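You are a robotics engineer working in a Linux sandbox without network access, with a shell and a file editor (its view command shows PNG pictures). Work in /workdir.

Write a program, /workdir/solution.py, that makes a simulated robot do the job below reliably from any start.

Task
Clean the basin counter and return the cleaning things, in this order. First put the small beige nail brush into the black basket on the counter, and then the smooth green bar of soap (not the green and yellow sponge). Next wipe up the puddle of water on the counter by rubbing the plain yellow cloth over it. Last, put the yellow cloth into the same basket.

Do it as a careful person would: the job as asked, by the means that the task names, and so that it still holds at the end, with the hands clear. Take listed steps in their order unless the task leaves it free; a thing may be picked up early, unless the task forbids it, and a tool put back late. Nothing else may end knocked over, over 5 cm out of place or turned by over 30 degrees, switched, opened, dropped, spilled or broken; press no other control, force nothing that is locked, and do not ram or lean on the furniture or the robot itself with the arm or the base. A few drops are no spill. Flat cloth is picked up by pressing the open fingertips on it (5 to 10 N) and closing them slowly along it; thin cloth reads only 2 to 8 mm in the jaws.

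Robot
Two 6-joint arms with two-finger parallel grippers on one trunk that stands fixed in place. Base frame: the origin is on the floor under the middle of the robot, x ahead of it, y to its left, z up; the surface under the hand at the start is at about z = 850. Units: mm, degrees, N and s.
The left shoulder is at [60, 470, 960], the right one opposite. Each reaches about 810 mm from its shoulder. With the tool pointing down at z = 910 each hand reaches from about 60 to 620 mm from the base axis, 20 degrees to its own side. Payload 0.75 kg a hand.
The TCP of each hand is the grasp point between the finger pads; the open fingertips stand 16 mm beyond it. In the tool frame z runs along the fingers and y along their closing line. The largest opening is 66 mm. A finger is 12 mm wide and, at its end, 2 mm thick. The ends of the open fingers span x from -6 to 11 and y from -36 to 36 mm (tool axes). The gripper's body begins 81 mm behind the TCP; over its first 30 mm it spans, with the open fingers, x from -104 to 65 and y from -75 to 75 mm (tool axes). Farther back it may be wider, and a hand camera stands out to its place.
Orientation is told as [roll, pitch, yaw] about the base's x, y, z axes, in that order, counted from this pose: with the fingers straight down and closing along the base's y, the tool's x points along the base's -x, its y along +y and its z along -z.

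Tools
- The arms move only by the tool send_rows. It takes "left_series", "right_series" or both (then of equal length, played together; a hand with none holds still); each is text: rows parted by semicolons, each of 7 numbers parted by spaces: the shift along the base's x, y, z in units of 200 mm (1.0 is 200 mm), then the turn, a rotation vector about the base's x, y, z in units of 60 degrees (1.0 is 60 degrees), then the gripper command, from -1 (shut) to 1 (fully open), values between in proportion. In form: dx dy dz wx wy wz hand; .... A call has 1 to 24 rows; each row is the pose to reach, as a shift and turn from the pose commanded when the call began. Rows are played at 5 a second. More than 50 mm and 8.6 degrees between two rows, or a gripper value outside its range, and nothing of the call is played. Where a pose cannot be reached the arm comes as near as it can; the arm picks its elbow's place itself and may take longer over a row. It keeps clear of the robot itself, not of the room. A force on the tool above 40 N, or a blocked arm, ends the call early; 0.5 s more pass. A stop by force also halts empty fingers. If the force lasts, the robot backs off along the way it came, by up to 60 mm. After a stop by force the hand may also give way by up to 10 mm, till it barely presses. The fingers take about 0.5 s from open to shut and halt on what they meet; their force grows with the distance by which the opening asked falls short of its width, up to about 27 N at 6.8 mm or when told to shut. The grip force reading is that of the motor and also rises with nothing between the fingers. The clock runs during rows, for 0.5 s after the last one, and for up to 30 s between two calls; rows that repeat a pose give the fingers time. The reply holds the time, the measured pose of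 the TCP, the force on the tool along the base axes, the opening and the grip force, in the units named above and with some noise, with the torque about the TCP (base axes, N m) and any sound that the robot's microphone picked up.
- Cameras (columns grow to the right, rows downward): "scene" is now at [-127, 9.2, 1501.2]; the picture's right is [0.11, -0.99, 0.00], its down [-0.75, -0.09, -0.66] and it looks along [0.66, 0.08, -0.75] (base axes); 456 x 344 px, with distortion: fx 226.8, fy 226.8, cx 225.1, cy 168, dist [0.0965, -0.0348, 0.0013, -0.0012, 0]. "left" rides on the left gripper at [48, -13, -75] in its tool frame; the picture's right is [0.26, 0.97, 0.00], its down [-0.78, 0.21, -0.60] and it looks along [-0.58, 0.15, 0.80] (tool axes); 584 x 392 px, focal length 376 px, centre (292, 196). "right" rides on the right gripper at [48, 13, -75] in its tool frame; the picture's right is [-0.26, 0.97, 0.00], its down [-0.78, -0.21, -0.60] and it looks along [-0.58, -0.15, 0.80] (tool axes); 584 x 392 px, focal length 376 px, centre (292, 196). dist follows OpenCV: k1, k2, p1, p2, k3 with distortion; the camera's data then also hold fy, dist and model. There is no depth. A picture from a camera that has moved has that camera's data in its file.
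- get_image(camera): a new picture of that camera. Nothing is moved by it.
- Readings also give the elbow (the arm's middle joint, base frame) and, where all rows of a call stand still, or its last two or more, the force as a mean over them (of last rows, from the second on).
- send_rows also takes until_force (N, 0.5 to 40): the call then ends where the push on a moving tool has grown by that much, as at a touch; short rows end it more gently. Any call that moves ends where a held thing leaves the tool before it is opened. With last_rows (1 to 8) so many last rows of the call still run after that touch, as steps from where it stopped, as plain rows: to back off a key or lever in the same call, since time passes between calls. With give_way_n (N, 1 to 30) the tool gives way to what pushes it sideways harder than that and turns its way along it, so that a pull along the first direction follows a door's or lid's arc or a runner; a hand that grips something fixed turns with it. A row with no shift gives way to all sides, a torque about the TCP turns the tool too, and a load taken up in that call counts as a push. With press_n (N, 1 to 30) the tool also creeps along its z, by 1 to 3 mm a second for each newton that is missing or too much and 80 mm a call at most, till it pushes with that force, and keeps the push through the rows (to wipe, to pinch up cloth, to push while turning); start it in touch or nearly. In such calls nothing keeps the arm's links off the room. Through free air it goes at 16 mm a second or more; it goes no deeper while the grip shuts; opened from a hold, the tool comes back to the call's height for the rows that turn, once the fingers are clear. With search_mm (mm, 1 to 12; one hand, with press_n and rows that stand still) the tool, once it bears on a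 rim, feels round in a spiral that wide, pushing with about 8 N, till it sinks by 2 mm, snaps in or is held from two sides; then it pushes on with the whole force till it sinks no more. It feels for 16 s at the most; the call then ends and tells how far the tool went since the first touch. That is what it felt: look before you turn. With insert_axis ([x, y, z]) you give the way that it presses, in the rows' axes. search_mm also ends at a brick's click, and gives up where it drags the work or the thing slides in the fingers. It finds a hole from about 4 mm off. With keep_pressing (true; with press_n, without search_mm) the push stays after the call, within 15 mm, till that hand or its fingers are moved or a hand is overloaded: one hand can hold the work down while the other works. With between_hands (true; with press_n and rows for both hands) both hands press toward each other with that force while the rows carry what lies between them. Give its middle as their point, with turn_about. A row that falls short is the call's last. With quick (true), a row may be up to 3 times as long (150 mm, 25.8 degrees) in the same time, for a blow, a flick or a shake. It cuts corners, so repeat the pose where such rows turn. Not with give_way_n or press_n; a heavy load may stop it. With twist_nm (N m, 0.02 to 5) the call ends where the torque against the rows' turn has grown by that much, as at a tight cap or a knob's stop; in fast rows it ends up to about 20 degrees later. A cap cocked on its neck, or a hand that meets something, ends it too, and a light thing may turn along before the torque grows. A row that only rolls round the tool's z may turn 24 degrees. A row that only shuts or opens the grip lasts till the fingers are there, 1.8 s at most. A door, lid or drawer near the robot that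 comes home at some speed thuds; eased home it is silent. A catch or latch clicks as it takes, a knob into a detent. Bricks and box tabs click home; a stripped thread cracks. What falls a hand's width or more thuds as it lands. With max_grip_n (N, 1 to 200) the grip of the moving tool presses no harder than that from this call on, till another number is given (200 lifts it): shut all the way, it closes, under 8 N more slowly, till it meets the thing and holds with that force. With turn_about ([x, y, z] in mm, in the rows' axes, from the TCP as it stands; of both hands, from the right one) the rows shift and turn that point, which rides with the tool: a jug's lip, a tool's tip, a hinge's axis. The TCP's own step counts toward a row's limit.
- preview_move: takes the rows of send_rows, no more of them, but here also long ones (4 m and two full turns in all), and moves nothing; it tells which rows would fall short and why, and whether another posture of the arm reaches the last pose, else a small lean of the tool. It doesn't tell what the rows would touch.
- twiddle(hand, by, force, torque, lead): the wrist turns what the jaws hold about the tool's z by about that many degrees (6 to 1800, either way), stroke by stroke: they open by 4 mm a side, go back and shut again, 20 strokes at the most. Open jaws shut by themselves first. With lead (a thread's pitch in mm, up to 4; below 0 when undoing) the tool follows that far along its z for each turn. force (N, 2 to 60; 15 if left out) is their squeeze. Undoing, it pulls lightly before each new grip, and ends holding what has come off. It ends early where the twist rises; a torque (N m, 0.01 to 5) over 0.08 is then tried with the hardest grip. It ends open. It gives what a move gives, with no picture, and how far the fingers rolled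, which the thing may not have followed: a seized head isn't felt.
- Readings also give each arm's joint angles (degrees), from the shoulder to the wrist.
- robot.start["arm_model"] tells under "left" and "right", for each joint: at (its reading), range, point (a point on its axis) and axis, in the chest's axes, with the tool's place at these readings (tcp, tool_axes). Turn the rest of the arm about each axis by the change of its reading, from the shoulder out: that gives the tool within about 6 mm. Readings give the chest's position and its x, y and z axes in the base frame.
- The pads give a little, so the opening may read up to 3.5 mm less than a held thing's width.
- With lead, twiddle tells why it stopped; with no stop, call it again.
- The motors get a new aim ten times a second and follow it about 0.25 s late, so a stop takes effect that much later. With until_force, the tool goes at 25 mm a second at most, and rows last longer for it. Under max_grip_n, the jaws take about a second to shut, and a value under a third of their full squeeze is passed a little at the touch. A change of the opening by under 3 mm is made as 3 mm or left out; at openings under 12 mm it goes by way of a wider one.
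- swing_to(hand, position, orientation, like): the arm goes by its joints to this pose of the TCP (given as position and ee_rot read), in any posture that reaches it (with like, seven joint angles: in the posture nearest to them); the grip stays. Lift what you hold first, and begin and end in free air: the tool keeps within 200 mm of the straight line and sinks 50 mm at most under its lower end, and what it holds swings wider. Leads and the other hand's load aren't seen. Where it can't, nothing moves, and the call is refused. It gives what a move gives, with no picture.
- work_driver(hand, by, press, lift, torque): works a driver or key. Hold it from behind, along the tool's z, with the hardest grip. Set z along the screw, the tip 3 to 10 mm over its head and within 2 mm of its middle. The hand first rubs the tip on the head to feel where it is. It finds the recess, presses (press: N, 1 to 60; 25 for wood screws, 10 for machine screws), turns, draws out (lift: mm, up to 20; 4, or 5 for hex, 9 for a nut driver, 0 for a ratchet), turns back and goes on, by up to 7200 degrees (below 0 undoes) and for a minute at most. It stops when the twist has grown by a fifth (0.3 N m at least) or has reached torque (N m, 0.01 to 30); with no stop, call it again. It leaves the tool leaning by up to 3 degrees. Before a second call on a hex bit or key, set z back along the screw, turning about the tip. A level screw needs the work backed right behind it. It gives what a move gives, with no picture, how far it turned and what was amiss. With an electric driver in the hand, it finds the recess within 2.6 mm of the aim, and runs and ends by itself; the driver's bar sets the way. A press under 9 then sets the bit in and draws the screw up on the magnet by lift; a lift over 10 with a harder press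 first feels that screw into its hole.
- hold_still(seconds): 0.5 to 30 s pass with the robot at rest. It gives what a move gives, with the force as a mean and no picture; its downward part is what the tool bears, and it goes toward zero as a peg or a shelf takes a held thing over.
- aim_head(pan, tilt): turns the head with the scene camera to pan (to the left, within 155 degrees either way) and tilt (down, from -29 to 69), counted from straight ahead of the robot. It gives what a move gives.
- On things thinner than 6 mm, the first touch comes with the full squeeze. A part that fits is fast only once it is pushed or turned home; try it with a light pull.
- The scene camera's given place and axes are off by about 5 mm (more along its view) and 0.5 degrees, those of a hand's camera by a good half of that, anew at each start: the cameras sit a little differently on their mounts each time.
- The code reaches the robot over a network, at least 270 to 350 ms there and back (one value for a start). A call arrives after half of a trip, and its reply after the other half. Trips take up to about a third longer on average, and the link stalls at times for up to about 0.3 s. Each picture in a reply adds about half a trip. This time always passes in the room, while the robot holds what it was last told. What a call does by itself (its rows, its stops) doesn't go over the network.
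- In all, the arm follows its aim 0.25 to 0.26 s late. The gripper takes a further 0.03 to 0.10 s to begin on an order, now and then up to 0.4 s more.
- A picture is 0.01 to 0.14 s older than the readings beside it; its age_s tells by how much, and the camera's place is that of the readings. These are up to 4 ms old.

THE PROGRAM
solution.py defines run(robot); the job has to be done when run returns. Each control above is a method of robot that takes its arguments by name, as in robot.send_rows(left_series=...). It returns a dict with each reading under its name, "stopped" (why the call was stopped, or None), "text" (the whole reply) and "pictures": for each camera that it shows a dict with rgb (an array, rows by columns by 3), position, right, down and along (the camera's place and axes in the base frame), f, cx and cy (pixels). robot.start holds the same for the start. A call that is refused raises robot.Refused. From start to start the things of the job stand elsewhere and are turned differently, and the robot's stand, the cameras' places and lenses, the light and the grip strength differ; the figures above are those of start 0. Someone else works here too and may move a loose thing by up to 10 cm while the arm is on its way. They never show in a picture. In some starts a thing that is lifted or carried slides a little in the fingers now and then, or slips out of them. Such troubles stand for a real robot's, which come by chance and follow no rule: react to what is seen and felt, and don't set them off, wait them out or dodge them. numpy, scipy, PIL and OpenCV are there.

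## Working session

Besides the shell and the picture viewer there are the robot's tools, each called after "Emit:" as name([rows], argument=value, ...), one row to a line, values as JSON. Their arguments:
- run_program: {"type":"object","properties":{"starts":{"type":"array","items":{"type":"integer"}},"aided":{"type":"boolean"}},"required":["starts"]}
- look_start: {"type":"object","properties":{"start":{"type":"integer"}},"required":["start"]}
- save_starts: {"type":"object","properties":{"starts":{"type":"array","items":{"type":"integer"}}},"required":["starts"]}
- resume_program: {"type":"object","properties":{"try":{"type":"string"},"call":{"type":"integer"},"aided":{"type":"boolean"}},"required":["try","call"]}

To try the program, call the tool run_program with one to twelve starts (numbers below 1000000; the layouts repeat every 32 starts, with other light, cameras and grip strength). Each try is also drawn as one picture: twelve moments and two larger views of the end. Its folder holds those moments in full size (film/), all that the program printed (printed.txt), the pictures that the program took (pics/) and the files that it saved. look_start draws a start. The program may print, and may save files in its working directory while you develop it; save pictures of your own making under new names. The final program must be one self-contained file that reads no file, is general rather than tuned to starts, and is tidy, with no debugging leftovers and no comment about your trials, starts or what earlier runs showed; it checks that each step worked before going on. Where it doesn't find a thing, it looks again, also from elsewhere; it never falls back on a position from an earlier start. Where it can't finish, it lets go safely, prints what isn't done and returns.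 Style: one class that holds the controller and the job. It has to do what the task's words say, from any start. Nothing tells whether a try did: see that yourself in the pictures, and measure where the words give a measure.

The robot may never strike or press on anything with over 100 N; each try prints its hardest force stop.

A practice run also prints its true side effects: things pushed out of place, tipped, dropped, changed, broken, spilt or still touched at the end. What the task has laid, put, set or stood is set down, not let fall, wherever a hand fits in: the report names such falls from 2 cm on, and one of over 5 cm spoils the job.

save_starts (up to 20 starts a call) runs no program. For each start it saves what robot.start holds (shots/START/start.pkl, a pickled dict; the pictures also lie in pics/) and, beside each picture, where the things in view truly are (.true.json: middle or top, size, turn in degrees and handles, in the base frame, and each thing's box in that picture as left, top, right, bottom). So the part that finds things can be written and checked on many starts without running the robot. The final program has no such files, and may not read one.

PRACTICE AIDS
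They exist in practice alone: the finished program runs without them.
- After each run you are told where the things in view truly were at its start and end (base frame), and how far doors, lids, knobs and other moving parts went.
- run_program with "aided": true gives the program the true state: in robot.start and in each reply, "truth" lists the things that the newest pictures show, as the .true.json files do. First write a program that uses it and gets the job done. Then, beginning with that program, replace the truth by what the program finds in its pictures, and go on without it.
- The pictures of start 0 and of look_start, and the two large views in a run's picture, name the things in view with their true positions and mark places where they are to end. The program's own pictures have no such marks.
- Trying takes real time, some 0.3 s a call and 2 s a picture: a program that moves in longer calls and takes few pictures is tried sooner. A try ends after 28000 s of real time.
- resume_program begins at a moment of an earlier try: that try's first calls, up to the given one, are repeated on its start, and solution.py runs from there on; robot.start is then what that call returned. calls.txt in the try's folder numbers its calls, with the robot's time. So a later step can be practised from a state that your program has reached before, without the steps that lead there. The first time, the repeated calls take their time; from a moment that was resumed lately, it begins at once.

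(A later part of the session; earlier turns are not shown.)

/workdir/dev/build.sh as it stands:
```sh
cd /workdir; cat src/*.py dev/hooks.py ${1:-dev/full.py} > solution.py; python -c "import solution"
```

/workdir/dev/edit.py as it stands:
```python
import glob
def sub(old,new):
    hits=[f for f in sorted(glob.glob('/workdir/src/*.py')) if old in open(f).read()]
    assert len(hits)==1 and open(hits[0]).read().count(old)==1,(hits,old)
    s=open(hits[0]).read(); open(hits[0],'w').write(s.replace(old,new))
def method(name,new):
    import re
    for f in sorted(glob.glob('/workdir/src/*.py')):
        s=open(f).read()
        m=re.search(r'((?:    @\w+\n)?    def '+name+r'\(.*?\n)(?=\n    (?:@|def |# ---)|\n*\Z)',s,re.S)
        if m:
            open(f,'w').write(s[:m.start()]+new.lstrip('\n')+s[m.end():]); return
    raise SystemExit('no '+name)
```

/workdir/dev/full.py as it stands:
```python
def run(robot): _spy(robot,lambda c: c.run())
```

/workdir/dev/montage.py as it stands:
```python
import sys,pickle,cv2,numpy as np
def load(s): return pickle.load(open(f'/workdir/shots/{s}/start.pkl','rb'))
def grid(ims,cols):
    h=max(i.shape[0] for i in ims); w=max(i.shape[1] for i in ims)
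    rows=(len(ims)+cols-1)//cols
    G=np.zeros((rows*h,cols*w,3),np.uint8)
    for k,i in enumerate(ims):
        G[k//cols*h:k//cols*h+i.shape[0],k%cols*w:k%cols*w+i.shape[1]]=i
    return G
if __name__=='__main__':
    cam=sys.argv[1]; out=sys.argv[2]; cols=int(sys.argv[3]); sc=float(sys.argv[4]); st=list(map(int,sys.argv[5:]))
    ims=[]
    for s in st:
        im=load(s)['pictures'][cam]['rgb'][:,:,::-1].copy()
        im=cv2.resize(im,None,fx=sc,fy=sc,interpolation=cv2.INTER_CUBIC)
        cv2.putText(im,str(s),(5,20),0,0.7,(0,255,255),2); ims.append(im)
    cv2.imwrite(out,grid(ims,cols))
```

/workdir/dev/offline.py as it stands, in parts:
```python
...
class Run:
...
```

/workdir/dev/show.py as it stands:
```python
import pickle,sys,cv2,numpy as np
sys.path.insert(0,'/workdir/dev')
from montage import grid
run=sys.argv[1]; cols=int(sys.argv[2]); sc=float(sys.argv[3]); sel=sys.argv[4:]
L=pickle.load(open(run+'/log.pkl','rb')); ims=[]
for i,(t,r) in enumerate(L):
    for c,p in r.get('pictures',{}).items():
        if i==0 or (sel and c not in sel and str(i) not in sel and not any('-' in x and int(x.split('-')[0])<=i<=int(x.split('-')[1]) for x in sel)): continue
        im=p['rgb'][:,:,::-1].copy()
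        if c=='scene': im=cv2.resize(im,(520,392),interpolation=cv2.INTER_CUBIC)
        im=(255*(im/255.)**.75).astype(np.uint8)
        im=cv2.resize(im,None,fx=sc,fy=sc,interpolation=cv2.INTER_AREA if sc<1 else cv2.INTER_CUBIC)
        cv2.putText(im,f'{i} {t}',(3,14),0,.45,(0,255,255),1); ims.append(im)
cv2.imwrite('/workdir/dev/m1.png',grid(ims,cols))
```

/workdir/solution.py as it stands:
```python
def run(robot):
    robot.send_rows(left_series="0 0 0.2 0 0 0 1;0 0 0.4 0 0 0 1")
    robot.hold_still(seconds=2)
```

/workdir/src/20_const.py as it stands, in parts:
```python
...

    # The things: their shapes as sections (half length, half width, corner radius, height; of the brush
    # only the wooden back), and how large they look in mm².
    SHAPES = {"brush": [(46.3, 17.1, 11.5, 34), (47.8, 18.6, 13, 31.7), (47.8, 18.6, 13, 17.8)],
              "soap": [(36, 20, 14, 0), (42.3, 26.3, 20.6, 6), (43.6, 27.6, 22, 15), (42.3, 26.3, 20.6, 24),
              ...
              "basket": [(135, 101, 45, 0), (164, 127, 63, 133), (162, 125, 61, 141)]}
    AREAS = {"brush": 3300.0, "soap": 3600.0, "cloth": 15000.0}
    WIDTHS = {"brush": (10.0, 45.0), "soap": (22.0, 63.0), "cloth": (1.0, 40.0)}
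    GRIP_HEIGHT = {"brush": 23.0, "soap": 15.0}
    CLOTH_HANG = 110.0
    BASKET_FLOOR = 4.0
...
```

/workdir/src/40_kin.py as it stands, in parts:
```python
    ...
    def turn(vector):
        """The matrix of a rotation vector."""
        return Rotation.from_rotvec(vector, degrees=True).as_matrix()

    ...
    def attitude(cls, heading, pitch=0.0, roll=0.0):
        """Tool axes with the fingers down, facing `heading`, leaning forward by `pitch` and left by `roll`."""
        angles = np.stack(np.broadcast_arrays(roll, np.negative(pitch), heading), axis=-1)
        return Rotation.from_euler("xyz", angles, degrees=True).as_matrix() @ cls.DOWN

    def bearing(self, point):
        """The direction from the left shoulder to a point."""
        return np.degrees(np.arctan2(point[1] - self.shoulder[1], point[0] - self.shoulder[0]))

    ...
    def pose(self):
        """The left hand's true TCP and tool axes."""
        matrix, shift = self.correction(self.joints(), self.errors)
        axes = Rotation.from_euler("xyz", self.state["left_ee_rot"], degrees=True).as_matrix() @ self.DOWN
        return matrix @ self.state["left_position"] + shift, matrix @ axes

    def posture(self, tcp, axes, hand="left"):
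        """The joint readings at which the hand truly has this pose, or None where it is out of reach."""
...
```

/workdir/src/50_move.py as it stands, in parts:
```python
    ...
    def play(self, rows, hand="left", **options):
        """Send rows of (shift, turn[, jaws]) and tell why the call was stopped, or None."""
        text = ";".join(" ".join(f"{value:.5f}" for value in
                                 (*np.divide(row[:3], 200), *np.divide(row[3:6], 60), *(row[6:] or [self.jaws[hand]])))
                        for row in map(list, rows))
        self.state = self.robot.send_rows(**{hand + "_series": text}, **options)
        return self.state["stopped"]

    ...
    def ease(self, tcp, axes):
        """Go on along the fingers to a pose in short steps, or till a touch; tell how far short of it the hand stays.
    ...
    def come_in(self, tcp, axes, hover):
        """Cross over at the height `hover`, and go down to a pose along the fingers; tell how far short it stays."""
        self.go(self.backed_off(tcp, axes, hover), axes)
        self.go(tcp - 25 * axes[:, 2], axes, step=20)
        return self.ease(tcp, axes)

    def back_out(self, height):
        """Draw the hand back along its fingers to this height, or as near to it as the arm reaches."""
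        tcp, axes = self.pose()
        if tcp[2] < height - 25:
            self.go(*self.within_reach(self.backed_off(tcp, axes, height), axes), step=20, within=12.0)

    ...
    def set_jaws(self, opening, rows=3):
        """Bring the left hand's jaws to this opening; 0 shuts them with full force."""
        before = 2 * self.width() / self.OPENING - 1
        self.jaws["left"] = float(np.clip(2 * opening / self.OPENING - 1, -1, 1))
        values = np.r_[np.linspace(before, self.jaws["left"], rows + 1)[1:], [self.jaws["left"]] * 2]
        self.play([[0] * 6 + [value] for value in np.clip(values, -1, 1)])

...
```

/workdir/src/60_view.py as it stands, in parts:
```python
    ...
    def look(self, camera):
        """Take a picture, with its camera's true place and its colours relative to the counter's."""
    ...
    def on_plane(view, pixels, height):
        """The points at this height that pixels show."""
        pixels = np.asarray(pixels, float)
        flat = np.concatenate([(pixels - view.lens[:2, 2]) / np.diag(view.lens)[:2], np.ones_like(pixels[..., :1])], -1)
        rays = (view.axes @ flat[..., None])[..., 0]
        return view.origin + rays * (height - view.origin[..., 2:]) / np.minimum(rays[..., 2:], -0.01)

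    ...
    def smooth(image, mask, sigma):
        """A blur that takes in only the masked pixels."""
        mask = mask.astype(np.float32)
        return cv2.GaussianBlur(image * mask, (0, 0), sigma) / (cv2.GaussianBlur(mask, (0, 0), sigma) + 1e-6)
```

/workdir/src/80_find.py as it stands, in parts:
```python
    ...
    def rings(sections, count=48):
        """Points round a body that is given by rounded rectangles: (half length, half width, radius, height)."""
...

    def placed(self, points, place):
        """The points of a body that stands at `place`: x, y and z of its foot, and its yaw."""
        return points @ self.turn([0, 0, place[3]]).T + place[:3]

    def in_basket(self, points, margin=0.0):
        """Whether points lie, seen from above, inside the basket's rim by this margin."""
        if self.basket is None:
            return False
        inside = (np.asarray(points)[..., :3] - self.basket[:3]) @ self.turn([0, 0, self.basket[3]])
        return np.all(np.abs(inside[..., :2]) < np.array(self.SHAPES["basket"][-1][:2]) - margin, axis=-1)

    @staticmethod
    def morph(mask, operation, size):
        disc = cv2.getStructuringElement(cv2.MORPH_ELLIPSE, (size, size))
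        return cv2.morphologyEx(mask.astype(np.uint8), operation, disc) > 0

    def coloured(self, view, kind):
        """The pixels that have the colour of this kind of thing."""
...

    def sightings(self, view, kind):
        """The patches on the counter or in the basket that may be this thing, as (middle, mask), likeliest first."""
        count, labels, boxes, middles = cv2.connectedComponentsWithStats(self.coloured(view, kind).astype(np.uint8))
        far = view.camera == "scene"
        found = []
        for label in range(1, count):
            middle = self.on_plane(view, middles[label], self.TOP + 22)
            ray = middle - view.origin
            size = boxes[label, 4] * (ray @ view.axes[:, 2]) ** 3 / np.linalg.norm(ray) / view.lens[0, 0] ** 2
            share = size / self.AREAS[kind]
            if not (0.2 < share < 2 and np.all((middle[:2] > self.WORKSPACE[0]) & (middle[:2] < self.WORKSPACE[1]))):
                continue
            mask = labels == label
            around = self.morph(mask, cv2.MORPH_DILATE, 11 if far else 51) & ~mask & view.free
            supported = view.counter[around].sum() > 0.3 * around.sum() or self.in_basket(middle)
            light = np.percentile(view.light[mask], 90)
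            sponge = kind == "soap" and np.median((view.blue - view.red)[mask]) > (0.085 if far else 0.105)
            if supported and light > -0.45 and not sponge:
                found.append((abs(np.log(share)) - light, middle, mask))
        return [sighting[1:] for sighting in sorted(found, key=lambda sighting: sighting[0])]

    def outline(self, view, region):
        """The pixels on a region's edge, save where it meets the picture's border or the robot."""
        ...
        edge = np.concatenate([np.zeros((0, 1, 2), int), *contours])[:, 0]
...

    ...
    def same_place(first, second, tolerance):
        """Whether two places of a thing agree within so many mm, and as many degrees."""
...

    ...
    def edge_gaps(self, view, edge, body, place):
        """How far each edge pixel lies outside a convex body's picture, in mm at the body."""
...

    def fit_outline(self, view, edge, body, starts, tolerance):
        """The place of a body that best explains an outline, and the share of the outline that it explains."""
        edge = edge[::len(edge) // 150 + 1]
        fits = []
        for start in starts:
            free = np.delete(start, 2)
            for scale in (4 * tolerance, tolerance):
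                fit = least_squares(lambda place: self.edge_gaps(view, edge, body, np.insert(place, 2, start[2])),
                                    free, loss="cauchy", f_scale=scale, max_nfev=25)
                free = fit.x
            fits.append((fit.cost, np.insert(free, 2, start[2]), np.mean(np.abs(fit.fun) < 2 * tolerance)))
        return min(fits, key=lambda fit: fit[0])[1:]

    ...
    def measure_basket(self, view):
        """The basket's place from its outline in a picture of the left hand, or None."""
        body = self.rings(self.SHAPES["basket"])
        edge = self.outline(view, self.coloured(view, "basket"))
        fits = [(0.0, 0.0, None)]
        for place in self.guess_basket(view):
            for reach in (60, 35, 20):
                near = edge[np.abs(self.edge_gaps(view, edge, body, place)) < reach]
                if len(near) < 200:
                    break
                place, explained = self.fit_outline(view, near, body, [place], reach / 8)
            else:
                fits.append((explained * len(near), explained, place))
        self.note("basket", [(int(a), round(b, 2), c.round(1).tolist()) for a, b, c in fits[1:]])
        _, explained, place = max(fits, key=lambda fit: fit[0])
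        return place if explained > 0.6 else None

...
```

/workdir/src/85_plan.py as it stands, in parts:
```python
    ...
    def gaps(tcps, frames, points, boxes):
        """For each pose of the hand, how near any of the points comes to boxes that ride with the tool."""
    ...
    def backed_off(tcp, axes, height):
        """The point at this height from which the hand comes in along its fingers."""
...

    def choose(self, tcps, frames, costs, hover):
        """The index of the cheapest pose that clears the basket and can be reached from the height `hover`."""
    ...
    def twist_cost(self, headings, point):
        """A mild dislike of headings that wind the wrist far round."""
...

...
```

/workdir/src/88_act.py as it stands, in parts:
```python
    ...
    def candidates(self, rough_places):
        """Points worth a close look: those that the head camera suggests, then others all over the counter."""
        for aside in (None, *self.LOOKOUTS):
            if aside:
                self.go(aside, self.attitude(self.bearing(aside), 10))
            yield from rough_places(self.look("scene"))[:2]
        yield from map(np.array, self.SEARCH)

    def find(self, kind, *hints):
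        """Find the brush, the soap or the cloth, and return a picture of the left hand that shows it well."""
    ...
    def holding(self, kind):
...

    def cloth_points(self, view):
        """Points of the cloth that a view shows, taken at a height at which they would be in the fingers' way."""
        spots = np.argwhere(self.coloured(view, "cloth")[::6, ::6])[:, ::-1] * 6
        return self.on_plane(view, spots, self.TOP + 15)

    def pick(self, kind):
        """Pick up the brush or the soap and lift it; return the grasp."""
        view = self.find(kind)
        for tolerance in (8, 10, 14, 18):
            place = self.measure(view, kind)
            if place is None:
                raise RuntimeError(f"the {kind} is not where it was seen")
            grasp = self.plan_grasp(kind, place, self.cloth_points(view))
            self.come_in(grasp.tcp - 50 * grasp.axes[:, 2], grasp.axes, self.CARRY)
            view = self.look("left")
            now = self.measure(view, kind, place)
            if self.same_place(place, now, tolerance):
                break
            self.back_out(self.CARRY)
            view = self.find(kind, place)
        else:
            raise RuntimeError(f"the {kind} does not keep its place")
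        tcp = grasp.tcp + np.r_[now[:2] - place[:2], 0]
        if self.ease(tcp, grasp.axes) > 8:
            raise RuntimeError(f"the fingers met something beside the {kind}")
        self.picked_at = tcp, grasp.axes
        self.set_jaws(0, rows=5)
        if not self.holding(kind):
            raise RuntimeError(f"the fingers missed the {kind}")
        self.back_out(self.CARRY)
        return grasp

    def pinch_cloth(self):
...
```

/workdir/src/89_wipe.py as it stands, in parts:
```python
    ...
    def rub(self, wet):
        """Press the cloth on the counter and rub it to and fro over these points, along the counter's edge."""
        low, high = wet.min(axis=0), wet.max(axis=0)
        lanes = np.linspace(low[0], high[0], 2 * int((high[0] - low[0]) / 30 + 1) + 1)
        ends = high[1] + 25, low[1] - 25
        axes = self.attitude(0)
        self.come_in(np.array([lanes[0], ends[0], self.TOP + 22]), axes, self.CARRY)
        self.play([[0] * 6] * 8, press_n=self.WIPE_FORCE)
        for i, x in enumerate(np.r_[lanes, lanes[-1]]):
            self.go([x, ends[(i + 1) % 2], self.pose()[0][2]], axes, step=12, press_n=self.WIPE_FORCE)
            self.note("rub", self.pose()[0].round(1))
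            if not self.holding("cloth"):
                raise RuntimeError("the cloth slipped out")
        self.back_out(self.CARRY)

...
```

```bash
cd /workdir && python - <<'E'
import sys; sys.path.insert(0,'dev')
from edit import *
sub('''    # The things: their shapes as sections (half length, half width, corner radius, height; of the brush
    # only the wooden back), and how large they look in mm².
    SHAPES = {"brush": [(46.3, 17.1, 11.5, 34), (47.8, 18.6, 13, 31.7), (47.8, 18.6, 13, 17.8)],''',
'''    # The things: their shapes as sections (half length, half width, corner radius, height), the rolls
    # about their length in which they may lie, how large they look in mm², and how wide they are in the jaws.
    SHAPES = {"brush": [(46.3, 17.1, 11.5, 34), (47.8, 18.6, 13, 31.7), (47.8, 18.6, 13, 17.8), (42, 14, 9, 0)],''')
sub('''    AREAS = {''','''    ROLLS = {"brush": (0, 90, 180, 270), "soap": (0, 90)}
    AREAS = {''')
sub('''"cloth": (1.0, 40.0)}
    GRIP_HEIGHT = {"brush": 23.0, "soap": 15.0}
''','''"cloth": (1.0, 22.0)}
    GRIP_HEIGHT = 23.0
''')
method('placed','''
    def placed(self, points, place):
        """The points of a body that stands at `place`: x, y and z of its foot, and its yaw."""
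        return points @ self.turn([0, 0, place[3]]).T + place[:3]

    def rolled(self, kind, roll):
        """The points of the brush or the soap at rest in this roll: all, and those of its colour (no bristles)."""
        upright = self.rings(self.SHAPES[kind], 32)
        body = upright @ self.turn([roll, 0, 0]).T
        body -= [0, (body[:, 1].min() + body[:, 1].max()) / 2, body[:, 2].min()]
        return body, body[upright[:, 2] > 0] if kind == "brush" else body
''')
method('sightings','''
    def patches(self, view, kind):
        """The patches of a thing's colour that are about its size, as (middle, mask, share of that size)."""
        def parts(mask):
            count, labels, boxes, middles = cv2.connectedComponentsWithStats(mask.astype(np.uint8))
            for label in range(1, count):
                middle = self.on_plane(view, middles[label], self.TOP + 22)
                ray = middle - view.origin
                size = boxes[label, 4] * (ray @ view.axes[:, 2]) ** 3 / np.linalg.norm(ray) / view.lens[0, 0] ** 2
                if size > 0.2 * self.AREAS[kind]:
                    yield middle, labels == label, size / self.AREAS[kind]
        far = view.camera == "scene"
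        for middle, mask, share in parts(self.coloured(view, kind)):
            if kind == "soap" and share > 1.4:
                # The soap may touch the sponge, whose green is bluer.
                tint = self.smooth(view.blue - view.red, mask, 1.0 if far else 4.0)
                warm, cool = (self.morph(mask & side, cv2.MORPH_OPEN, 3 if far else 15)
                              for side in (tint < tint[mask].mean(), tint >= tint[mask].mean()))
                if warm.any() and cool.any() and np.median(tint[cool]) - np.median(tint[warm]) > 0.055:
                    yield from parts(self.morph(mask & ~self.morph(cool, cv2.MORPH_DILATE, 1 if far else 5),
                                                cv2.MORPH_OPEN, 3 if far else 15))
                    continue
            yield middle, mask, share

    def sightings(self, view, kind):
        """The patches on the counter or in the basket that may be this thing, as (middle, mask), likeliest first."""
        far = view.camera == "scene"
        found = []
        for middle, mask, share in self.patches(view, kind):
            if share > 2.2 or not np.all((middle[:2] > self.WORKSPACE[0]) & (middle[:2] < self.WORKSPACE[1])):
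                continue
            around = self.morph(mask, cv2.MORPH_DILATE, 11 if far else 51) & ~mask & view.free
            ground = view.counter | self.coloured(view, "cloth") | self.coloured(view, "soap")
            supported = ground[around].sum() > 0.3 * around.sum() or self.in_basket(middle)
            light = np.percentile(view.light[mask], 90)
            sponge = kind == "soap" and np.median((view.blue - view.red)[mask]) > (0.085 if far else 0.105)
            if supported and light > -0.45 and not sponge:
                found.append((abs(np.log(share)) - light, middle, mask))
        return [sighting[1:] for sighting in sorted(found, key=lambda sighting: sighting[0])]
''')
method('fit_outline','''
    def fit_outline(self, view, edge, body, start, tolerance, raised=False):
        """The place near `start` where a body best explains an outline, and the share that it explains.

        Unless the body may be `raised`, its foot stays at the height given.
        """
        edge = edge[::len(edge) // 150 + 1]
        free = np.eye(4)[[0, 1, 2, 3] if raised else [0, 1, 3]]
        change = np.zeros(len(free))
        for scale in (4 * tolerance, tolerance):
            fit = least_squares(lambda step: self.edge_gaps(view, edge, body, start + step @ free), change,
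                                loss="cauchy", f_scale=scale, max_nfev=25)
            change = fit.x
        return start + change @ free, np.mean(np.abs(fit.fun) < 2 * tolerance)
''')
sub('self.fit_outline(view, near, body, [place], reach / 8)','self.fit_outline(view, near, body, place, reach / 8)')
method('measure','''
    def measure(self, view, kind):
        """The place and the roll of the brush or the soap in a picture of the left hand, or None."""
        for middle, mask in self.sightings(view, kind):
            edge = self.outline(view, mask)
            if len(edge) < 80:
                continue
            foot = self.TOP + self.BASKET_FLOOR * self.in_basket(middle)
            best, merit = None, 0.3
            for raised, roll, yaw in product((False, True), self.ROLLS[kind], (0, 45, 90, 135)):
                place, explained = self.fit_outline(view, edge, self.rolled(kind, roll)[1],
                                                    np.r_[middle[:2], foot, yaw], 1.0, raised)
                likely = explained - 0.15 * raised - 0.08 * (roll != 0)
                if likely > merit and np.linalg.norm(place[:2] - middle[:2]) < 45 and -2 < place[2] - foot < 45:
                    best, merit = SimpleNamespace(kind=kind, place=place, roll=roll), likely
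                if merit > 0.9:
                    break
            self.note("measure", kind, best and (best.place.round(1), best.roll), round(merit, 2), len(edge))
            if best:
                return best
        return None

    def measure_again(self, view, thing):
        """The place of a thing that was measured before, in a new picture, or None where it is not near there."""
        for _, mask in self.sightings(view, thing.kind):
            edge = self.outline(view, mask)
            if len(edge) > 80:
                place, explained = self.fit_outline(view, edge, self.rolled(thing.kind, thing.roll)[1], thing.place, 1.0)
                self.note("measure again", place.round(1), round(explained, 2), len(edge))
                if explained > 0.3:
                    return place
        return None
''')
method('plan_grasp','''
    def plan_grasp(self, thing, clutter):
        """A grasp across the brush or the soap, with the fingertips off the points of the clutter if that can be."""
        place, body = thing.place, self.rolled(thing.kind, thing.roll)[0]
        height = min(self.GRIP_HEIGHT, self.rolled(thing.kind, thing.roll)[1][:, 2].mean())
        half_turn, skew, pitch, roll, shift = np.transpose(list(product(
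            (0, 180), (-8, 0, 8), range(-20, 41, 5), range(-30, 31, 5), (-14, -7, 0, 7, 14))))
        headings = place[3] + half_turn + skew
        frames = self.attitude(headings, pitch, roll)
        middles = self.placed(np.c_[shift, 0 * shift, np.full(len(shift), height)], place)
        tips = (frames @ np.transpose(self.FINGERTIPS))[:, 2].min(axis=1)
        depth = np.maximum((place[2] + 3.5 - tips - middles[:, 2]) / -frames[:, 2, 2], 0)
        tcps = middles - depth[:, None] * frames[:, :, 2]
        free = self.gaps(tcps, frames, clutter[np.linalg.norm(clutter[:, :2] - place[:2], axis=1) < 90], self.PADS)
        costs = (0.04 * roll ** 2 + 0.01 * pitch ** 2 + 0.1 * skew ** 2 + 0.03 * shift ** 2
                 + self.twist_cost(headings, place) + 3 * np.maximum(6 - free, 0))
        i = self.choose(tcps, frames, costs, self.CARRY)
        held = (body - [shift[i], 0, height]) @ self.attitude(half_turn[i], pitch[i]) + [0, 0, depth[i]]
        return SimpleNamespace(tcp=tcps[i], axes=frames[i], pitch=pitch[i], held=held)
''')
method('cloth_points','''
    def clutter(self, view, kind):
        """Points of the other things that a view shows, at a height at which they would be in the fingers' way."""
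        others = np.any([self.coloured(view, other) for other in self.AREAS], axis=0)
        others &= ~self.morph(self.sightings(view, kind)[0][1], cv2.MORPH_DILATE, 7)
        return self.on_plane(view, np.argwhere(others[::6, ::6])[:, ::-1] * 6, self.TOP + 18)
''')
method('pick','''
    def pick(self, kind):
        """Pick up the brush or the soap and lift it; return the grasp."""
        view = self.find(kind)
        for tolerance in (8, 10, 14, 18):
            thing = self.measure(view, kind)
            if thing is None:
                raise RuntimeError(f"the {kind} is not where it was seen")
            grasp = self.plan_grasp(thing, self.clutter(view, kind))
            self.come_in(grasp.tcp - 50 * grasp.axes[:, 2], grasp.axes, self.CARRY)
            place = self.measure_again(self.look("left"), thing)
            if self.same_place(thing.place, place, tolerance):
                break
            self.back_out(self.CARRY)
            view = self.find(kind, thing.place)
        else:
            raise RuntimeError(f"the {kind} does not keep its place")
        tcp = grasp.tcp + np.r_[place[:2] - thing.place[:2], 0]
        if self.ease(tcp, grasp.axes) > 10:
            raise RuntimeError(f"the fingers met something beside the {kind}")
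        self.picked_at = tcp, grasp.axes
        self.set_jaws(0, rows=5)
        if not self.holding(kind):
            raise RuntimeError(f"the fingers missed the {kind}")
        self.back_out(self.CARRY)
        return grasp
''')
sub('''        yield from map(np.array, self.SEARCH)''','''        if self.basket is not None:
            yield self.basket
        yield from map(np.array, self.SEARCH)''')
sub('''        axes = self.attitude(0)
        self.come_in(np.array([lanes[0], ends[0], self.TOP + 22]), axes, self.CARRY)''','''        axes = self.lean_to_reach(np.array([high[0] + 10, ends[1] - 10, self.TOP + 30]))
        self.come_in(np.array([lanes[0], ends[0], self.TOP + 22]), axes, self.CARRY)''')
method('rub','''
    def lean_to_reach(self, point):
        """Tool axes, leant outward no more than needed, with which the hand gets to a point and up from it."""
        outward = self.turn([0, 0, self.bearing(point)])[:, 0]
        for lean in range(0, 41, 5):
            axes = self.turn(np.cross(outward, [0, 0, lean])) @ self.attitude(0)
            if all(self.posture(tcp, axes) is not None for tcp in (point, self.backed_off(point, axes, self.CARRY))):
                return axes
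        raise RuntimeError(f"the left hand cannot reach {np.round(point)}")

    def rub(self, wet):
        """Press the cloth on the counter and rub it to and fro over these points, along the counter's edge."""
        low, high = wet.min(axis=0), wet.max(axis=0)
        lanes = np.linspace(low[0], high[0], 2 * int((high[0] - low[0]) / 30 + 1) + 1)
        ends = high[1] + 25, low[1] - 25
        axes = self.lean_to_reach(np.array([high[0] + 5, ends[1] - 5, self.TOP + 22]))
        self.note("rub lean", np.degrees(np.arccos(-axes[2, 2])).round(), low.round(), high.round())
        self.come_in(np.array([lanes[0], ends[0], self.TOP + 22]), axes, self.CARRY)
        self.play([[0] * 6] * 8, press_n=self.WIPE_FORCE)
        for i, x in enumerate(np.r_[lanes, lanes[-1]]):
            self.go([x, ends[(i + 1) % 2], self.pose()[0][2]], axes, step=12, press_n=self.WIPE_FORCE)
            self.note("rub", self.pose()[0].round(1))
            if not self.holding("cloth"):
                raise RuntimeError("the cloth slipped out")
        self.back_out(self.CARRY)
''')
E
cat > dev/t13.py <<'E'
import sys,time; sys.path.insert(0,'/workdir/dev')
from offline import *
for d,idx in (('016_start15',(74,76,78,80,82,84,86)),('016_start14',(110,119,129,139))):
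    r=Run('runs/'+d); r.c.verbose=1; r.c.basket=r.st['basket']
    for i in idx:
        v=r.view(i); print(i,v.camera,[(m[:2].round(),int(k.sum())) for m,k in r.c.sightings(v,'soap')],end=' ')
        t=time.time()
        if v.camera=='left':
            th=r.c.measure(v,'soap')
            if d=='016_start14': r.c.measure_again(r.view(i+6),th); print(round(time.time()-t,1),'s')
        else: print()
E
python dev/t13.py
```

```text
74 scene [(array([596., 366.]), 120)] 
76 scene [(array([573., 376.]), 46)] 
78 left [(array([601., 381.]), 4716)]    # measure soap (array([606.5, 380.1, 850. , -86.8]), 0) 0.83 276
80 scene [(array([600., 366.]), 132)] 
82 scene [(array([597., 369.]), 125)] 
84 left [(array([598., 378.]), 3156)]    # measure soap (array([606. , 379.2, 850. , -87.3]), 0) 0.95 197
86 left [(array([602., 379.]), 5675)]    # measure soap (array([606.7, 379.9, 850. , -87.7]), 0) 1.0 264
110 left [(array([486., 721.]), 5793)]    # measure soap (array([482.5, 716.1, 854. ,  -9.4]), 90) 0.81 258
   # measure again [483.4 713.8 854.   -9.2] 0.97 513
0.3 s
119 left [(array([485., 721.]), 5506)]    # measure soap (array([482.5, 716. , 854. ,  -9.1]), 90) 0.83 251
   # measure again [483.5 714.  854.   -9.1] 1.0 496
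0.3 s
129 left [(array([485., 720.]), 5355)]    # measure soap (array([483.4, 715.7, 854. ,  -9.3]), 90) 0.78 250
   # measure again [483.9 714.  854.   -9. ] 1.0 496
0.3 s
139 left [(array([485., 720.]), 5396)]    # measure soap (array([480.9, 713.2, 860.8,  -9.1]), 90) 0.77 248
   # measure again [478.1 713.7 860.8  -5.6] 0.69 474
0.3 s
```

```bash
cd /workdir && sh dev/build.sh
```

```text
(no output)
```

Emit:
run_program(starts=[13,18,19,20,21,22,23,24,25,26], aided=true)

```text
start 13: the program ran to its end; ended at 346 s after 159 calls; force stops 0; side effects: none; picture: runs/018_start13/film.png
truly, at the start (base frame, mm): nail brush middle [510.0, 392.0, 867.0], turned -22.0 degrees; bar of soap middle [683.0, 208.0, 865.0], turned 16.0 degrees; yellow duster middle [467.0, 218.0, 865.0], its own corners [[411.0, 211.0, 851.0], [478.0, 220.0, 851.0], [595.0, 197.0, 852.0], [442.0, 318.0, 852.0]], 42% lying open; cleaning basket middle [453.0, 596.0, 923.0], turned 172.0 degrees
truly, at the end (base frame, mm): nail brush middle [382.0, 616.0, 871.0], turned -7.0 degrees; bar of soap middle [467.0, 594.0, 869.0], turned 87.0 degrees; yellow duster middle [443.0, 595.0, 883.0], its own corners [[388.0, 569.0, 855.0], [453.0, 611.0, 888.0], [496.0, 622.0, 872.0], [401.0, 615.0, 890.0]], 21% lying open; cleaning basket middle [453.0, 596.0, 923.0], turned 172.0 degrees; checked cloth middle [584.0, 564.0, 870.0], its own corners [[500.0, 478.0, 868.0], [543.0, 681.0, 855.0], [578.0, 657.0, 858.0], [524.0, 466.0, 905.0]], 44% lying open
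truly, parts that move: top left drawer slides from 0 (shut) to 420 (open) mm: 0 at the start, 0 to 0 on the way, 0 at the end; fan switch turns from 8 (shut) to -8 (open) degrees: 8 at the start, 8 to 8 on the way, 8 at the end; mirror light switch turns from 8 (shut) to -8 (open) degrees: -8 at the start, -8 to -8 on the way, -8 at the end; room light switch turns from 8 (shut) to -8 (open) degrees: -8 at the start, -8 to -8 on the way, -8 at the end; left cupboard door turns from 0 (shut) to 100 (open) degrees: 0 at the start, 0 to 0 on the way, 0 at the end
All done.

start 18: the program ran to its end; ended at 329 s after 156 calls; force stops 0; side effects: none; picture: runs/018_start18/film.png
truly, at the start (base frame, mm): nail brush middle [321.0, 393.0, 867.0], turned -35.0 degrees; cleaning basket top [412.0, 656.0, 854.0], turned -87.0 degrees; bar of soap middle [606.0, 234.0, 865.0], turned -60.0 degrees; yellow duster middle [417.0, 268.0, 865.0], its own corners [[361.0, 261.0, 851.0], [428.0, 270.0, 851.0], [545.0, 247.0, 852.0], [392.0, 368.0, 852.0]], 42% lying open; cleaning basket middle [412.0, 656.0, 923.0], turned -87.0 degrees; sponge middle [580.0, 370.0, 866.0]
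truly, at the end (base frame, mm): nail brush middle [403.0, 605.0, 871.0], turned 0.0 degrees; cleaning basket top [412.0, 656.0, 854.0], turned -87.0 degrees; bar of soap middle [381.0, 690.0, 869.0], turned 3.0 degrees; yellow duster middle [433.0, 646.0, 890.0], its own corners [[489.0, 595.0, 855.0], [405.0, 628.0, 878.0], [422.0, 662.0, 855.0], [398.0, 637.0, 879.0]], 18% lying open; cleaning basket middle [412.0, 656.0, 923.0], turned -87.0 degrees; checked cloth middle [419.0, 790.0, 871.0], its own corners [[519.0, 725.0, 867.0], [312.0, 729.0, 855.0], [329.0, 767.0, 859.0], [526.0, 750.0, 905.0]], 44% lying open
truly, parts that move: top left drawer slides from 0 (shut) to 420 (open) mm: 0 at the start, 0 to 0 on the way, 0 at the end; fan switch turns from 8 (shut) to -8 (open) degrees: 8 at the start, 8 to 8 on the way, 8 at the end; mirror light switch turns from 8 (shut) to -8 (open) degrees: -8 at the start, -8 to -8 on the way, -8 at the end; room light switch turns from 8 (shut) to -8 (open) degrees: -8 at the start, -8 to -8 on the way, -8 at the end; left cupboard door turns from 0 (shut) to 100 (open) degrees: 0 at the start, 0 to 0 on the way, 0 at the end
All done.

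start 19: the program ran to its end; ended at 334 s after 153 calls; force stops 0; side effects: none; picture: runs/018_start19/film.png
truly, at the start (base frame, mm): nail brush middle [359.0, 392.0, 867.0], turned -50.0 degrees; bar of soap middle [582.0, 243.0, 865.0], turned 51.0 degrees; yellow duster middle [417.0, 267.0, 865.0], its own corners [[362.0, 262.0, 851.0], [428.0, 270.0, 851.0], [545.0, 247.0, 852.0], [391.0, 364.0, 851.0]], 41% lying open; cleaning basket middle [401.0, 641.0, 923.0], turned 162.0 degrees; sponge middle [580.0, 370.0, 866.0]
truly, at the end (base frame, mm): nail brush middle [346.0, 646.0, 871.0], turned 70.0 degrees; bar of soap middle [419.0, 639.0, 869.0], turned 71.0 degrees; yellow duster middle [400.0, 638.0, 892.0], its own corners [[395.0, 619.0, 883.0], [394.0, 656.0, 876.0], [384.0, 683.0, 855.0], [321.0, 655.0, 884.0]], 19% lying open; cleaning basket middle [401.0, 641.0, 923.0], turned 162.0 degrees; checked cloth middle [525.0, 588.0, 871.0], its own corners [[428.0, 517.0, 867.0], [504.0, 710.0, 855.0], [533.0, 681.0, 858.0], [450.0, 501.0, 904.0]], 44% lying open
truly, parts that move: top left drawer slides from 0 (shut) to 420 (open) mm: 0 at the start, 0 to 0 on the way, 0 at the end; fan switch turns from 8 (shut) to -8 (open) degrees: 8 at the start, 8 to 8 on the way, 8 at the end; left cupboard door turns from 0 (shut) to 100 (open) degrees: 0 at the start, 0 to 0 on the way, 0 at the end
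All done.

start 20: the program ran to its end; ended at 323 s after 153 calls; force stops 0; side effects: none; picture: runs/018_start20/film.png
truly, at the start (base frame, mm): nail brush middle [390.0, 469.0, 867.0], turned 2.0 degrees; cleaning basket top [396.0, 659.0, 854.0], turned -177.0 degrees; bar of soap middle [592.0, 260.0, 865.0], turned 143.0 degrees; yellow duster middle [367.0, 268.0, 865.0], its own corners [[311.0, 261.0, 851.0], [378.0, 270.0, 851.0], [495.0, 247.0, 852.0], [342.0, 368.0, 852.0]], 42% lying open; cleaning basket middle [396.0, 659.0, 923.0], turned -177.0 degrees; sponge middle [530.0, 370.0, 866.0]
truly, at the end (base frame, mm): nail brush middle [346.0, 634.0, 871.0], turned 90.0 degrees; bar of soap middle [402.0, 714.0, 869.0], turned -88.0 degrees; yellow duster middle [383.0, 644.0, 888.0], its own corners [[336.0, 614.0, 889.0], [327.0, 673.0, 888.0], [428.0, 637.0, 855.0], [374.0, 675.0, 855.0]], 20% lying open; cleaning basket middle [396.0, 659.0, 923.0], turned -177.0 degrees; checked cloth middle [531.0, 653.0, 870.0], its own corners [[468.0, 553.0, 863.0], [467.0, 760.0, 855.0], [504.0, 743.0, 859.0], [491.0, 546.0, 904.0]], 44% lying open
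truly, parts that move: glass spray trigger turns from 0 (shut) to 20 (open) degrees: -0 at the start, -0 to -0 on the way, -0 at the end; top left drawer slides from 0 (shut) to 420 (open) mm: 0 at the start, 0 to 0 on the way, 0 at the end; fan switch turns from 8 (shut) to -8 (open) degrees: 8 at the start, 8 to 8 on the way, 8 at the end; mirror light switch turns from 8 (shut) to -8 (open) degrees: -8 at the start, -8 to -8 on the way, -8 at the end; room light switch turns from 8 (shut) to -8 (open) degrees: -8 at the start, -8 to -8 on the way, -8 at the end; left cupboard door turns from 0 (shut) to 100 (open) degrees: 0 at the start, 0 to 0 on the way, 0 at the end
All done.

start 21: the program ran to its end; ended at 322 s after 152 calls; force stops 0; side effects: none; picture: runs/018_start21/film.png
truly, at the start (base frame, mm): nail brush middle [455.0, 464.0, 867.0], turned -10.0 degrees; bar of soap middle [627.0, 305.0, 865.0], turned 40.0 degrees; yellow duster middle [417.0, 318.0, 865.0], its own corners [[361.0, 311.0, 851.0], [428.0, 320.0, 851.0], [545.0, 297.0, 852.0], [392.0, 418.0, 852.0]], 42% lying open; cleaning basket middle [492.0, 709.0, 923.0], turned -152.0 degrees
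truly, at the end (base frame, mm): nail brush middle [433.0, 673.0, 871.0], turned 28.0 degrees; bar of soap middle [531.0, 697.0, 869.0], turned 117.0 degrees; yellow duster middle [475.0, 691.0, 890.0], its own corners [[435.0, 652.0, 855.0], [467.0, 705.0, 889.0], [503.0, 673.0, 880.0], [426.0, 701.0, 890.0]], 18% lying open; cleaning basket middle [492.0, 709.0, 923.0], turned -152.0 degrees; sponge middle [580.0, 420.0, 866.0]; checked cloth middle [617.0, 759.0, 871.0], its own corners [[599.0, 641.0, 867.0], [516.0, 830.0, 855.0], [559.0, 827.0, 859.0], [625.0, 645.0, 904.0]], 44% lying open
truly, parts that move: top left drawer slides from 0 (shut) to 420 (open) mm: 0 at the start, 0 to 0 on the way, 0 at the end; fan switch turns from 8 (shut) to -8 (open) degrees: 8 at the start, 8 to 8 on the way, 8 at the end; mirror light switch turns from 8 (shut) to -8 (open) degrees: -8 at the start, -8 to -8 on the way, -8 at the end; room light switch turns from 8 (shut) to -8 (open) degrees: -8 at the start, -8 to -8 on the way, -8 at the end; washer water valve turns from 0 (shut) to 90 (open) degrees: -0 at the start, -0 to -0 on the way, -0 at the end; left cupboard door turns from 0 (shut) to 100 (open) degrees: 0 at the start, 0 to 0 on the way, 0 at the end
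All done.

start 22: the program ran to its end; ended at 361 s after 171 calls; force stops 0; side effects: none; picture: runs/018_start22/film.png
truly, at the start (base frame, mm): nail brush middle [375.0, 427.0, 867.0], turned 14.0 degrees; bar of soap middle [522.0, 232.0, 865.0], turned -95.0 degrees; yellow duster middle [367.0, 270.0, 865.0], its own corners [[312.0, 261.0, 851.0], [379.0, 271.0, 851.0], [496.0, 248.0, 852.0], [338.0, 370.0, 851.0]], 43% lying open; cleaning basket middle [449.0, 692.0, 923.0], turned -21.0 degrees; sponge middle [530.0, 370.0, 866.0]
truly, at the end (base frame, mm): nail brush middle [494.0, 677.0, 871.0], turned 61.0 degrees; bar of soap middle [418.0, 673.0, 869.0], turned 70.0 degrees; yellow duster middle [447.0, 678.0, 887.0], its own corners [[459.0, 630.0, 855.0], [435.0, 692.0, 884.0], [474.0, 671.0, 861.0], [408.0, 708.0, 881.0]], 19% lying open; cleaning basket middle [449.0, 692.0, 923.0], turned -21.0 degrees; checked cloth middle [328.0, 752.0, 870.0], its own corners [[428.0, 818.0, 868.0], [342.0, 629.0, 855.0], [314.0, 660.0, 858.0], [408.0, 834.0, 904.0]], 44% lying open; sponge middle [530.0, 370.0, 866.0]
truly, parts that move: top left drawer slides from 0 (shut) to 420 (open) mm: 0 at the start, 0 to 0 on the way, 0 at the end; washer water valve turns from 0 (shut) to 90 (open) degrees: -0 at the start, -0 to -0 on the way, -0 at the end; fan switch turns from 8 (shut) to -8 (open) degrees: 8 at the start, 8 to 8 on the way, 8 at the end; mirror light switch turns from 8 (shut) to -8 (open) degrees: -8 at the start, -8 to -8 on the way, -8 at the end; left cupboard door turns from 0 (shut) to 100 (open) degrees: 0 at the start, 0 to 0 on the way, 0 at the end
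All done.

start 23: the program ran to its end; ended at 339 s after 157 calls; force stops 0; side effects: none; picture: runs/018_start23/film.png
truly, at the start (base frame, mm): nail brush middle [428.0, 347.0, 867.0], turned -8.0 degrees; bar of soap middle [576.0, 203.0, 865.0], turned 105.0 degrees; yellow duster middle [417.0, 218.0, 865.0], its own corners [[361.0, 211.0, 851.0], [428.0, 220.0, 851.0], [545.0, 197.0, 852.0], [392.0, 318.0, 852.0]], 42% lying open; cleaning basket middle [402.0, 659.0, 923.0], turned -178.0 degrees; sponge middle [580.0, 320.0, 866.0]
truly, at the end (base frame, mm): nail brush middle [350.0, 634.0, 871.0], turned 92.0 degrees; bar of soap middle [406.0, 697.0, 869.0], turned -89.0 degrees; yellow duster middle [397.0, 646.0, 888.0], its own corners [[354.0, 628.0, 889.0], [393.0, 643.0, 868.0], [414.0, 628.0, 855.0], [365.0, 711.0, 875.0]], 23% lying open; cleaning basket middle [402.0, 659.0, 923.0], turned -178.0 degrees; checked cloth middle [537.0, 650.0, 871.0], its own corners [[469.0, 551.0, 867.0], [477.0, 758.0, 855.0], [515.0, 741.0, 859.0], [494.0, 543.0, 904.0]], 44% lying open
truly, parts that move: top left drawer slides from 0 (shut) to 420 (open) mm: 0 at the start, 0 to 0 on the way, 0 at the end; fan switch turns from 8 (shut) to -8 (open) degrees: 8 at the start, 8 to 8 on the way, 8 at the end; mirror light switch turns from 8 (shut) to -8 (open) degrees: -8 at the start, -8 to -8 on the way, -8 at the end; room light switch turns from 8 (shut) to -8 (open) degrees: -8 at the start, -8 to -8 on the way, -8 at the end; left cupboard door turns from 0 (shut) to 100 (open) degrees: 0 at the start, 0 to 0 on the way, 0 at the end
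All done.

start 24: the program ran to its end; ended at 338 s after 155 calls; force stops 0; side effects: none; picture: runs/018_start24/film.png
truly, at the start (base frame, mm): nail brush middle [476.0, 348.0, 867.0], turned 151.0 degrees; cleaning basket top [439.0, 546.0, 854.0], turned -177.0 degrees; bar of soap middle [614.0, 203.0, 865.0], turned 56.0 degrees; yellow duster middle [466.0, 220.0, 865.0], its own corners [[407.0, 212.0, 851.0], [479.0, 220.0, 851.0], [580.0, 201.0, 877.0], [439.0, 322.0, 851.0]], 43% lying open; cleaning basket middle [439.0, 546.0, 923.0], turned -177.0 degrees
truly, at the end (base frame, mm): nail brush middle [371.0, 542.0, 871.0], turned -174.0 degrees; cleaning basket top [439.0, 546.0, 854.0], turned -177.0 degrees; bar of soap middle [454.0, 571.0, 869.0], turned 93.0 degrees; yellow duster middle [427.0, 555.0, 889.0], its own corners [[407.0, 529.0, 855.0], [441.0, 577.0, 882.0], [441.0, 594.0, 886.0], [384.0, 548.0, 890.0]], 19% lying open; cleaning basket middle [439.0, 546.0, 923.0], turned -177.0 degrees; checked cloth middle [574.0, 539.0, 871.0], its own corners [[509.0, 439.0, 868.0], [512.0, 646.0, 855.0], [550.0, 630.0, 859.0], [534.0, 432.0, 904.0]], 43% lying open
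truly, parts that move: top left drawer slides from 0 (shut) to 420 (open) mm: 0 at the start, 0 to 0 on the way, 0 at the end; left cupboard door turns from 0 (shut) to 100 (open) degrees: 0 at the start, 0 to 0 on the way, 0 at the end
All done.

start 25: the program ran to its end; ended at 337 s after 153 calls; force stops 0; side effects: none; picture: runs/018_start25/film.png
truly, at the start (base frame, mm): nail brush middle [324.0, 413.0, 867.0], turned -80.0 degrees; bar of soap middle [627.0, 250.0, 865.0], turned -80.0 degrees; yellow duster middle [367.0, 268.0, 865.0], its own corners [[311.0, 261.0, 851.0], [378.0, 270.0, 851.0], [495.0, 247.0, 852.0], [342.0, 368.0, 852.0]], 42% lying open; cleaning basket middle [438.0, 676.0, 923.0], turned 88.0 degrees; checked cloth middle [419.0, 543.0, 871.0], its own corners [[326.0, 616.0, 867.0], [531.0, 595.0, 855.0], [511.0, 559.0, 859.0], [316.0, 592.0, 905.0]], 44% lying open; sponge middle [530.0, 370.0, 866.0]
truly, at the end (base frame, mm): cleaning basket top [438.0, 676.0, 854.0], turned 88.0 degrees; bar of soap middle [437.0, 654.0, 869.0], turned -1.0 degrees; yellow duster middle [437.0, 731.0, 889.0], its own corners [[430.0, 702.0, 855.0], [437.0, 775.0, 885.0], [431.0, 735.0, 856.0], [379.0, 768.0, 887.0]], 20% lying open; cleaning basket middle [438.0, 676.0, 923.0], turned 88.0 degrees; checked cloth middle [419.0, 543.0, 871.0], its own corners [[326.0, 616.0, 867.0], [531.0, 595.0, 855.0], [511.0, 559.0, 859.0], [316.0, 592.0, 905.0]], 44% lying open; sponge middle [530.0, 370.0, 866.0]
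truly, parts that move: glass spray trigger turns from 0 (shut) to 20 (open) degrees: -0 at the start, -0 to -0 on the way, -0 at the end; top left drawer slides from 0 (shut) to 420 (open) mm: 0 at the start, 0 to 0 on the way, 0 at the end; fan switch turns from 8 (shut) to -8 (open) degrees: 8 at the start, 8 to 8 on the way, 8 at the end; mirror light switch turns from 8 (shut) to -8 (open) degrees: -8 at the start, -8 to -8 on the way, -8 at the end; room light switch turns from 8 (shut) to -8 (open) degrees: -8 at the start, -8 to -8 on the way, -8 at the end; basin tap turns from 0 (shut) to 90 (open) degrees: 0 at the start, 0 to 0 on the way, 0 at the end; left cupboard door turns from 0 (shut) to 100 (open) degrees: 0 at the start, 0 to 0 on the way, 0 at the end
All done.

start 26: the program ran to its end; ended at 322 s after 162 calls; force stops 0; side effects: none; picture: runs/018_start26/film.png
truly, at the start (base frame, mm): nail brush middle [460.0, 431.0, 867.0], turned 145.0 degrees; cleaning basket top [403.0, 665.0, 854.0], turned -179.0 degrees; bar of soap middle [632.0, 234.0, 865.0], turned -120.0 degrees; yellow duster middle [417.0, 268.0, 865.0], its own corners [[361.0, 261.0, 851.0], [428.0, 270.0, 851.0], [545.0, 247.0, 852.0], [392.0, 368.0, 852.0]], 42% lying open; cleaning basket middle [403.0, 665.0, 923.0], turned -179.0 degrees; checked cloth middle [538.0, 653.0, 871.0], its own corners [[468.0, 555.0, 868.0], [481.0, 763.0, 855.0], [516.0, 745.0, 859.0], [493.0, 548.0, 904.0]], 44% lying open; sponge middle [580.0, 370.0, 866.0]
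truly, at the end (base frame, mm): nail brush middle [353.0, 652.0, 871.0], turned -88.0 degrees; bar of soap middle [718.0, 233.0, 865.0], turned -174.0 degrees; yellow duster middle [417.0, 268.0, 865.0], its own corners [[361.0, 261.0, 851.0], [428.0, 270.0, 851.0], [545.0, 247.0, 852.0], [392.0, 368.0, 852.0]], 42% lying open; cleaning basket middle [403.0, 665.0, 923.0], turned -179.0 degrees; sponge middle [580.0, 370.0, 866.0]; red bath mug middle [864.0, 349.0, 908.0], turned 150.0 degrees; fan switch middle [985.0, 308.0, 1106.0], turned to 8.0 degrees (shut 8.0, open -8.0); glass spray middle [870.0, 530.0, 985.0], turned -70.0 degrees; mirror light switch middle [985.0, 350.0, 1106.0], turned to -8.0 degrees (shut 8.0, open -8.0); glass spray trigger middle [857.0, 564.0, 1075.0], turned to -0.0 degrees (shut 0.0, open 20.0)
truly, parts that move: glass spray trigger turns from 0 (shut) to 20 (open) degrees: -0 at the start, -0 to -0 on the way, -0 at the end; top left drawer slides from 0 (shut) to 420 (open) mm: 0 at the start, 0 to 0 on the way, 0 at the end; fan switch turns from 8 (shut) to -8 (open) degrees: 8 at the start, 8 to 8 on the way, 8 at the end; mirror light switch turns from 8 (shut) to -8 (open) degrees: -8 at the start, -8 to -8 on the way, -8 at the end; room light switch turns from 8 (shut) to -8 (open) degrees: -8 at the start, -8 to -8 on the way, -8 at the end; basin tap turns from 0 (shut) to 90 (open) degrees: 0 at the start, 0 to 0 on the way, 0 at the end
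Mishap: a move was stopped (stopped in row 5 (left hand): the held thing left the tool; the commanded pose is now the measured one).
Mishap: a move was stopped (stopped in row 4 (left hand): the held thing left the tool; the commanded pose is now the measured one).
Mishap: the fingers missed the soap.
Mishap: the fingers missed the soap.
Mishap: the fingers met something beside the soap.
Not done: put the soap into the basket; wipe up the puddle; put the cloth into the basket.
```

```bash
cd /workdir; git add -A src dev/*.py >/dev/null; git -c user.name=a -c user.email=a@b commit -qm lies; grep -E 'MISHAP|measure|chosen|set_jaws<pick|left the' runs/018_start26/moves.txt | sed 's/^ *//; s/left_//g; s/ q3.*//; s/  */ /g; s/(stopped in.*//; s/array//' | cut -c1-115 | tail -n +6 | head -44; python dev/show.py runs/018_start26 4 .62 $(grep -E 'measure' runs/018_start26/moves.txt | awk '$2>50{print $2}' | head -12)
```

```text
# 63 measure soap (([631.7, 223.2, 850. , 59.8]), 0) 1.0 257
# 63 chosen [626.9 222.9 879.8] [-15. -10. 60.] room [200.] reach 587.0 cost 18.5
# 69 measure again [650.4 246.1 850. 58.4] 1.0 522
# 73 measure soap (([649.6, 247.4, 850. , 58.6]), 0) 1.0 244
# 73 chosen [642.9 244.8 880.5] [-15. -20. 59.] room [200.] reach 582.0 cost 18.2
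# 81 measure again [650.1 245.7 850. 58.4] 1.0 390
87 set_jaws<pick l 166.1 [650.9, 252.6, 897.3] [-15.1, -23.8, 57.1] F [4.6, -2.1, 11.3] w 32.5 32.3
88 go<back_out l 168.1 [625.7, 247.1, 911.1] [-11.5, -23.4, 55.6] F [-19.1, 9.9, 0.3] w 0.0 25.5
# 88 MISHAP a move was stopped 
# 94 measure soap (([656.3, 244.3, 850. , 59.3]), 0) 1.0 243
# 94 chosen [650.3 246.1 881.7] [-20. -5. 59.] room [193.] reach 572.0 cost 19.5
# 101 measure again [655.2 243.8 850. 59. ] 1.0 412
106 set_jaws<pick l 204.9 [654.6, 252.2, 896.9] [-20.5, -8.7, 57.1] F [-15.6, 6.3, 8.3] w 26.4 30.6
107 go<back_out l 206.7 [637.4, 258.9, 898.1] [-17.2, -8.1, 56.8] F [-22.0, 9.2, -0.9] w 0.0 25.8
# 107 MISHAP a move was stopped 
# 113 measure soap (([664.9, 239.7, 850. , 57.7]), 0) 1.0 244
# 113 chosen [657.9 240.6 882.3] [-20. -10. 58.] room [200.] reach 577.0 cost 20.6
# 118 measure again [664.7 239.5 850. 56.3] 1.0 403
124 set_jaws<pick l 243.2 [662.9, 251.6, 890.7] [-19.5, -13.9, 55.4] F [0.0, 0.6, 7.1] w 0.0 26.1
# 124 MISHAP the fingers missed the soap
# 130 measure soap (([689. , 231.6, 850. , 48.9]), 0) 0.97 234
# 130 chosen [678.1 230.1 882.9] [-20. -25. 49.] room [200.] reach 582.0 cost 26.0
# 137 measure again [687.2 230.6 850. 48.6] 1.0 371
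143 set_jaws<pick l 282.6 [685.6, 248.9, 893.8] [-18.3, -29.1, 46.9] F [1.5, 2.1, 9.0] w 0.0 25.7
# 143 MISHAP the fingers missed the soap
# 149 measure soap (([718.6, 220.1, 850. , 5.8]), 0) 0.99 238
# 149 chosen [710. 220.3 875.2] [ -5. -40. 6.] room [200.] reach 580.0 cost 18.2
# 156 measure again [715.6 219.6 850. 5.4] 0.75 470
# 159 MISHAP the fingers met something beside the soapbash: git: command not found
bash: git: command not found
```

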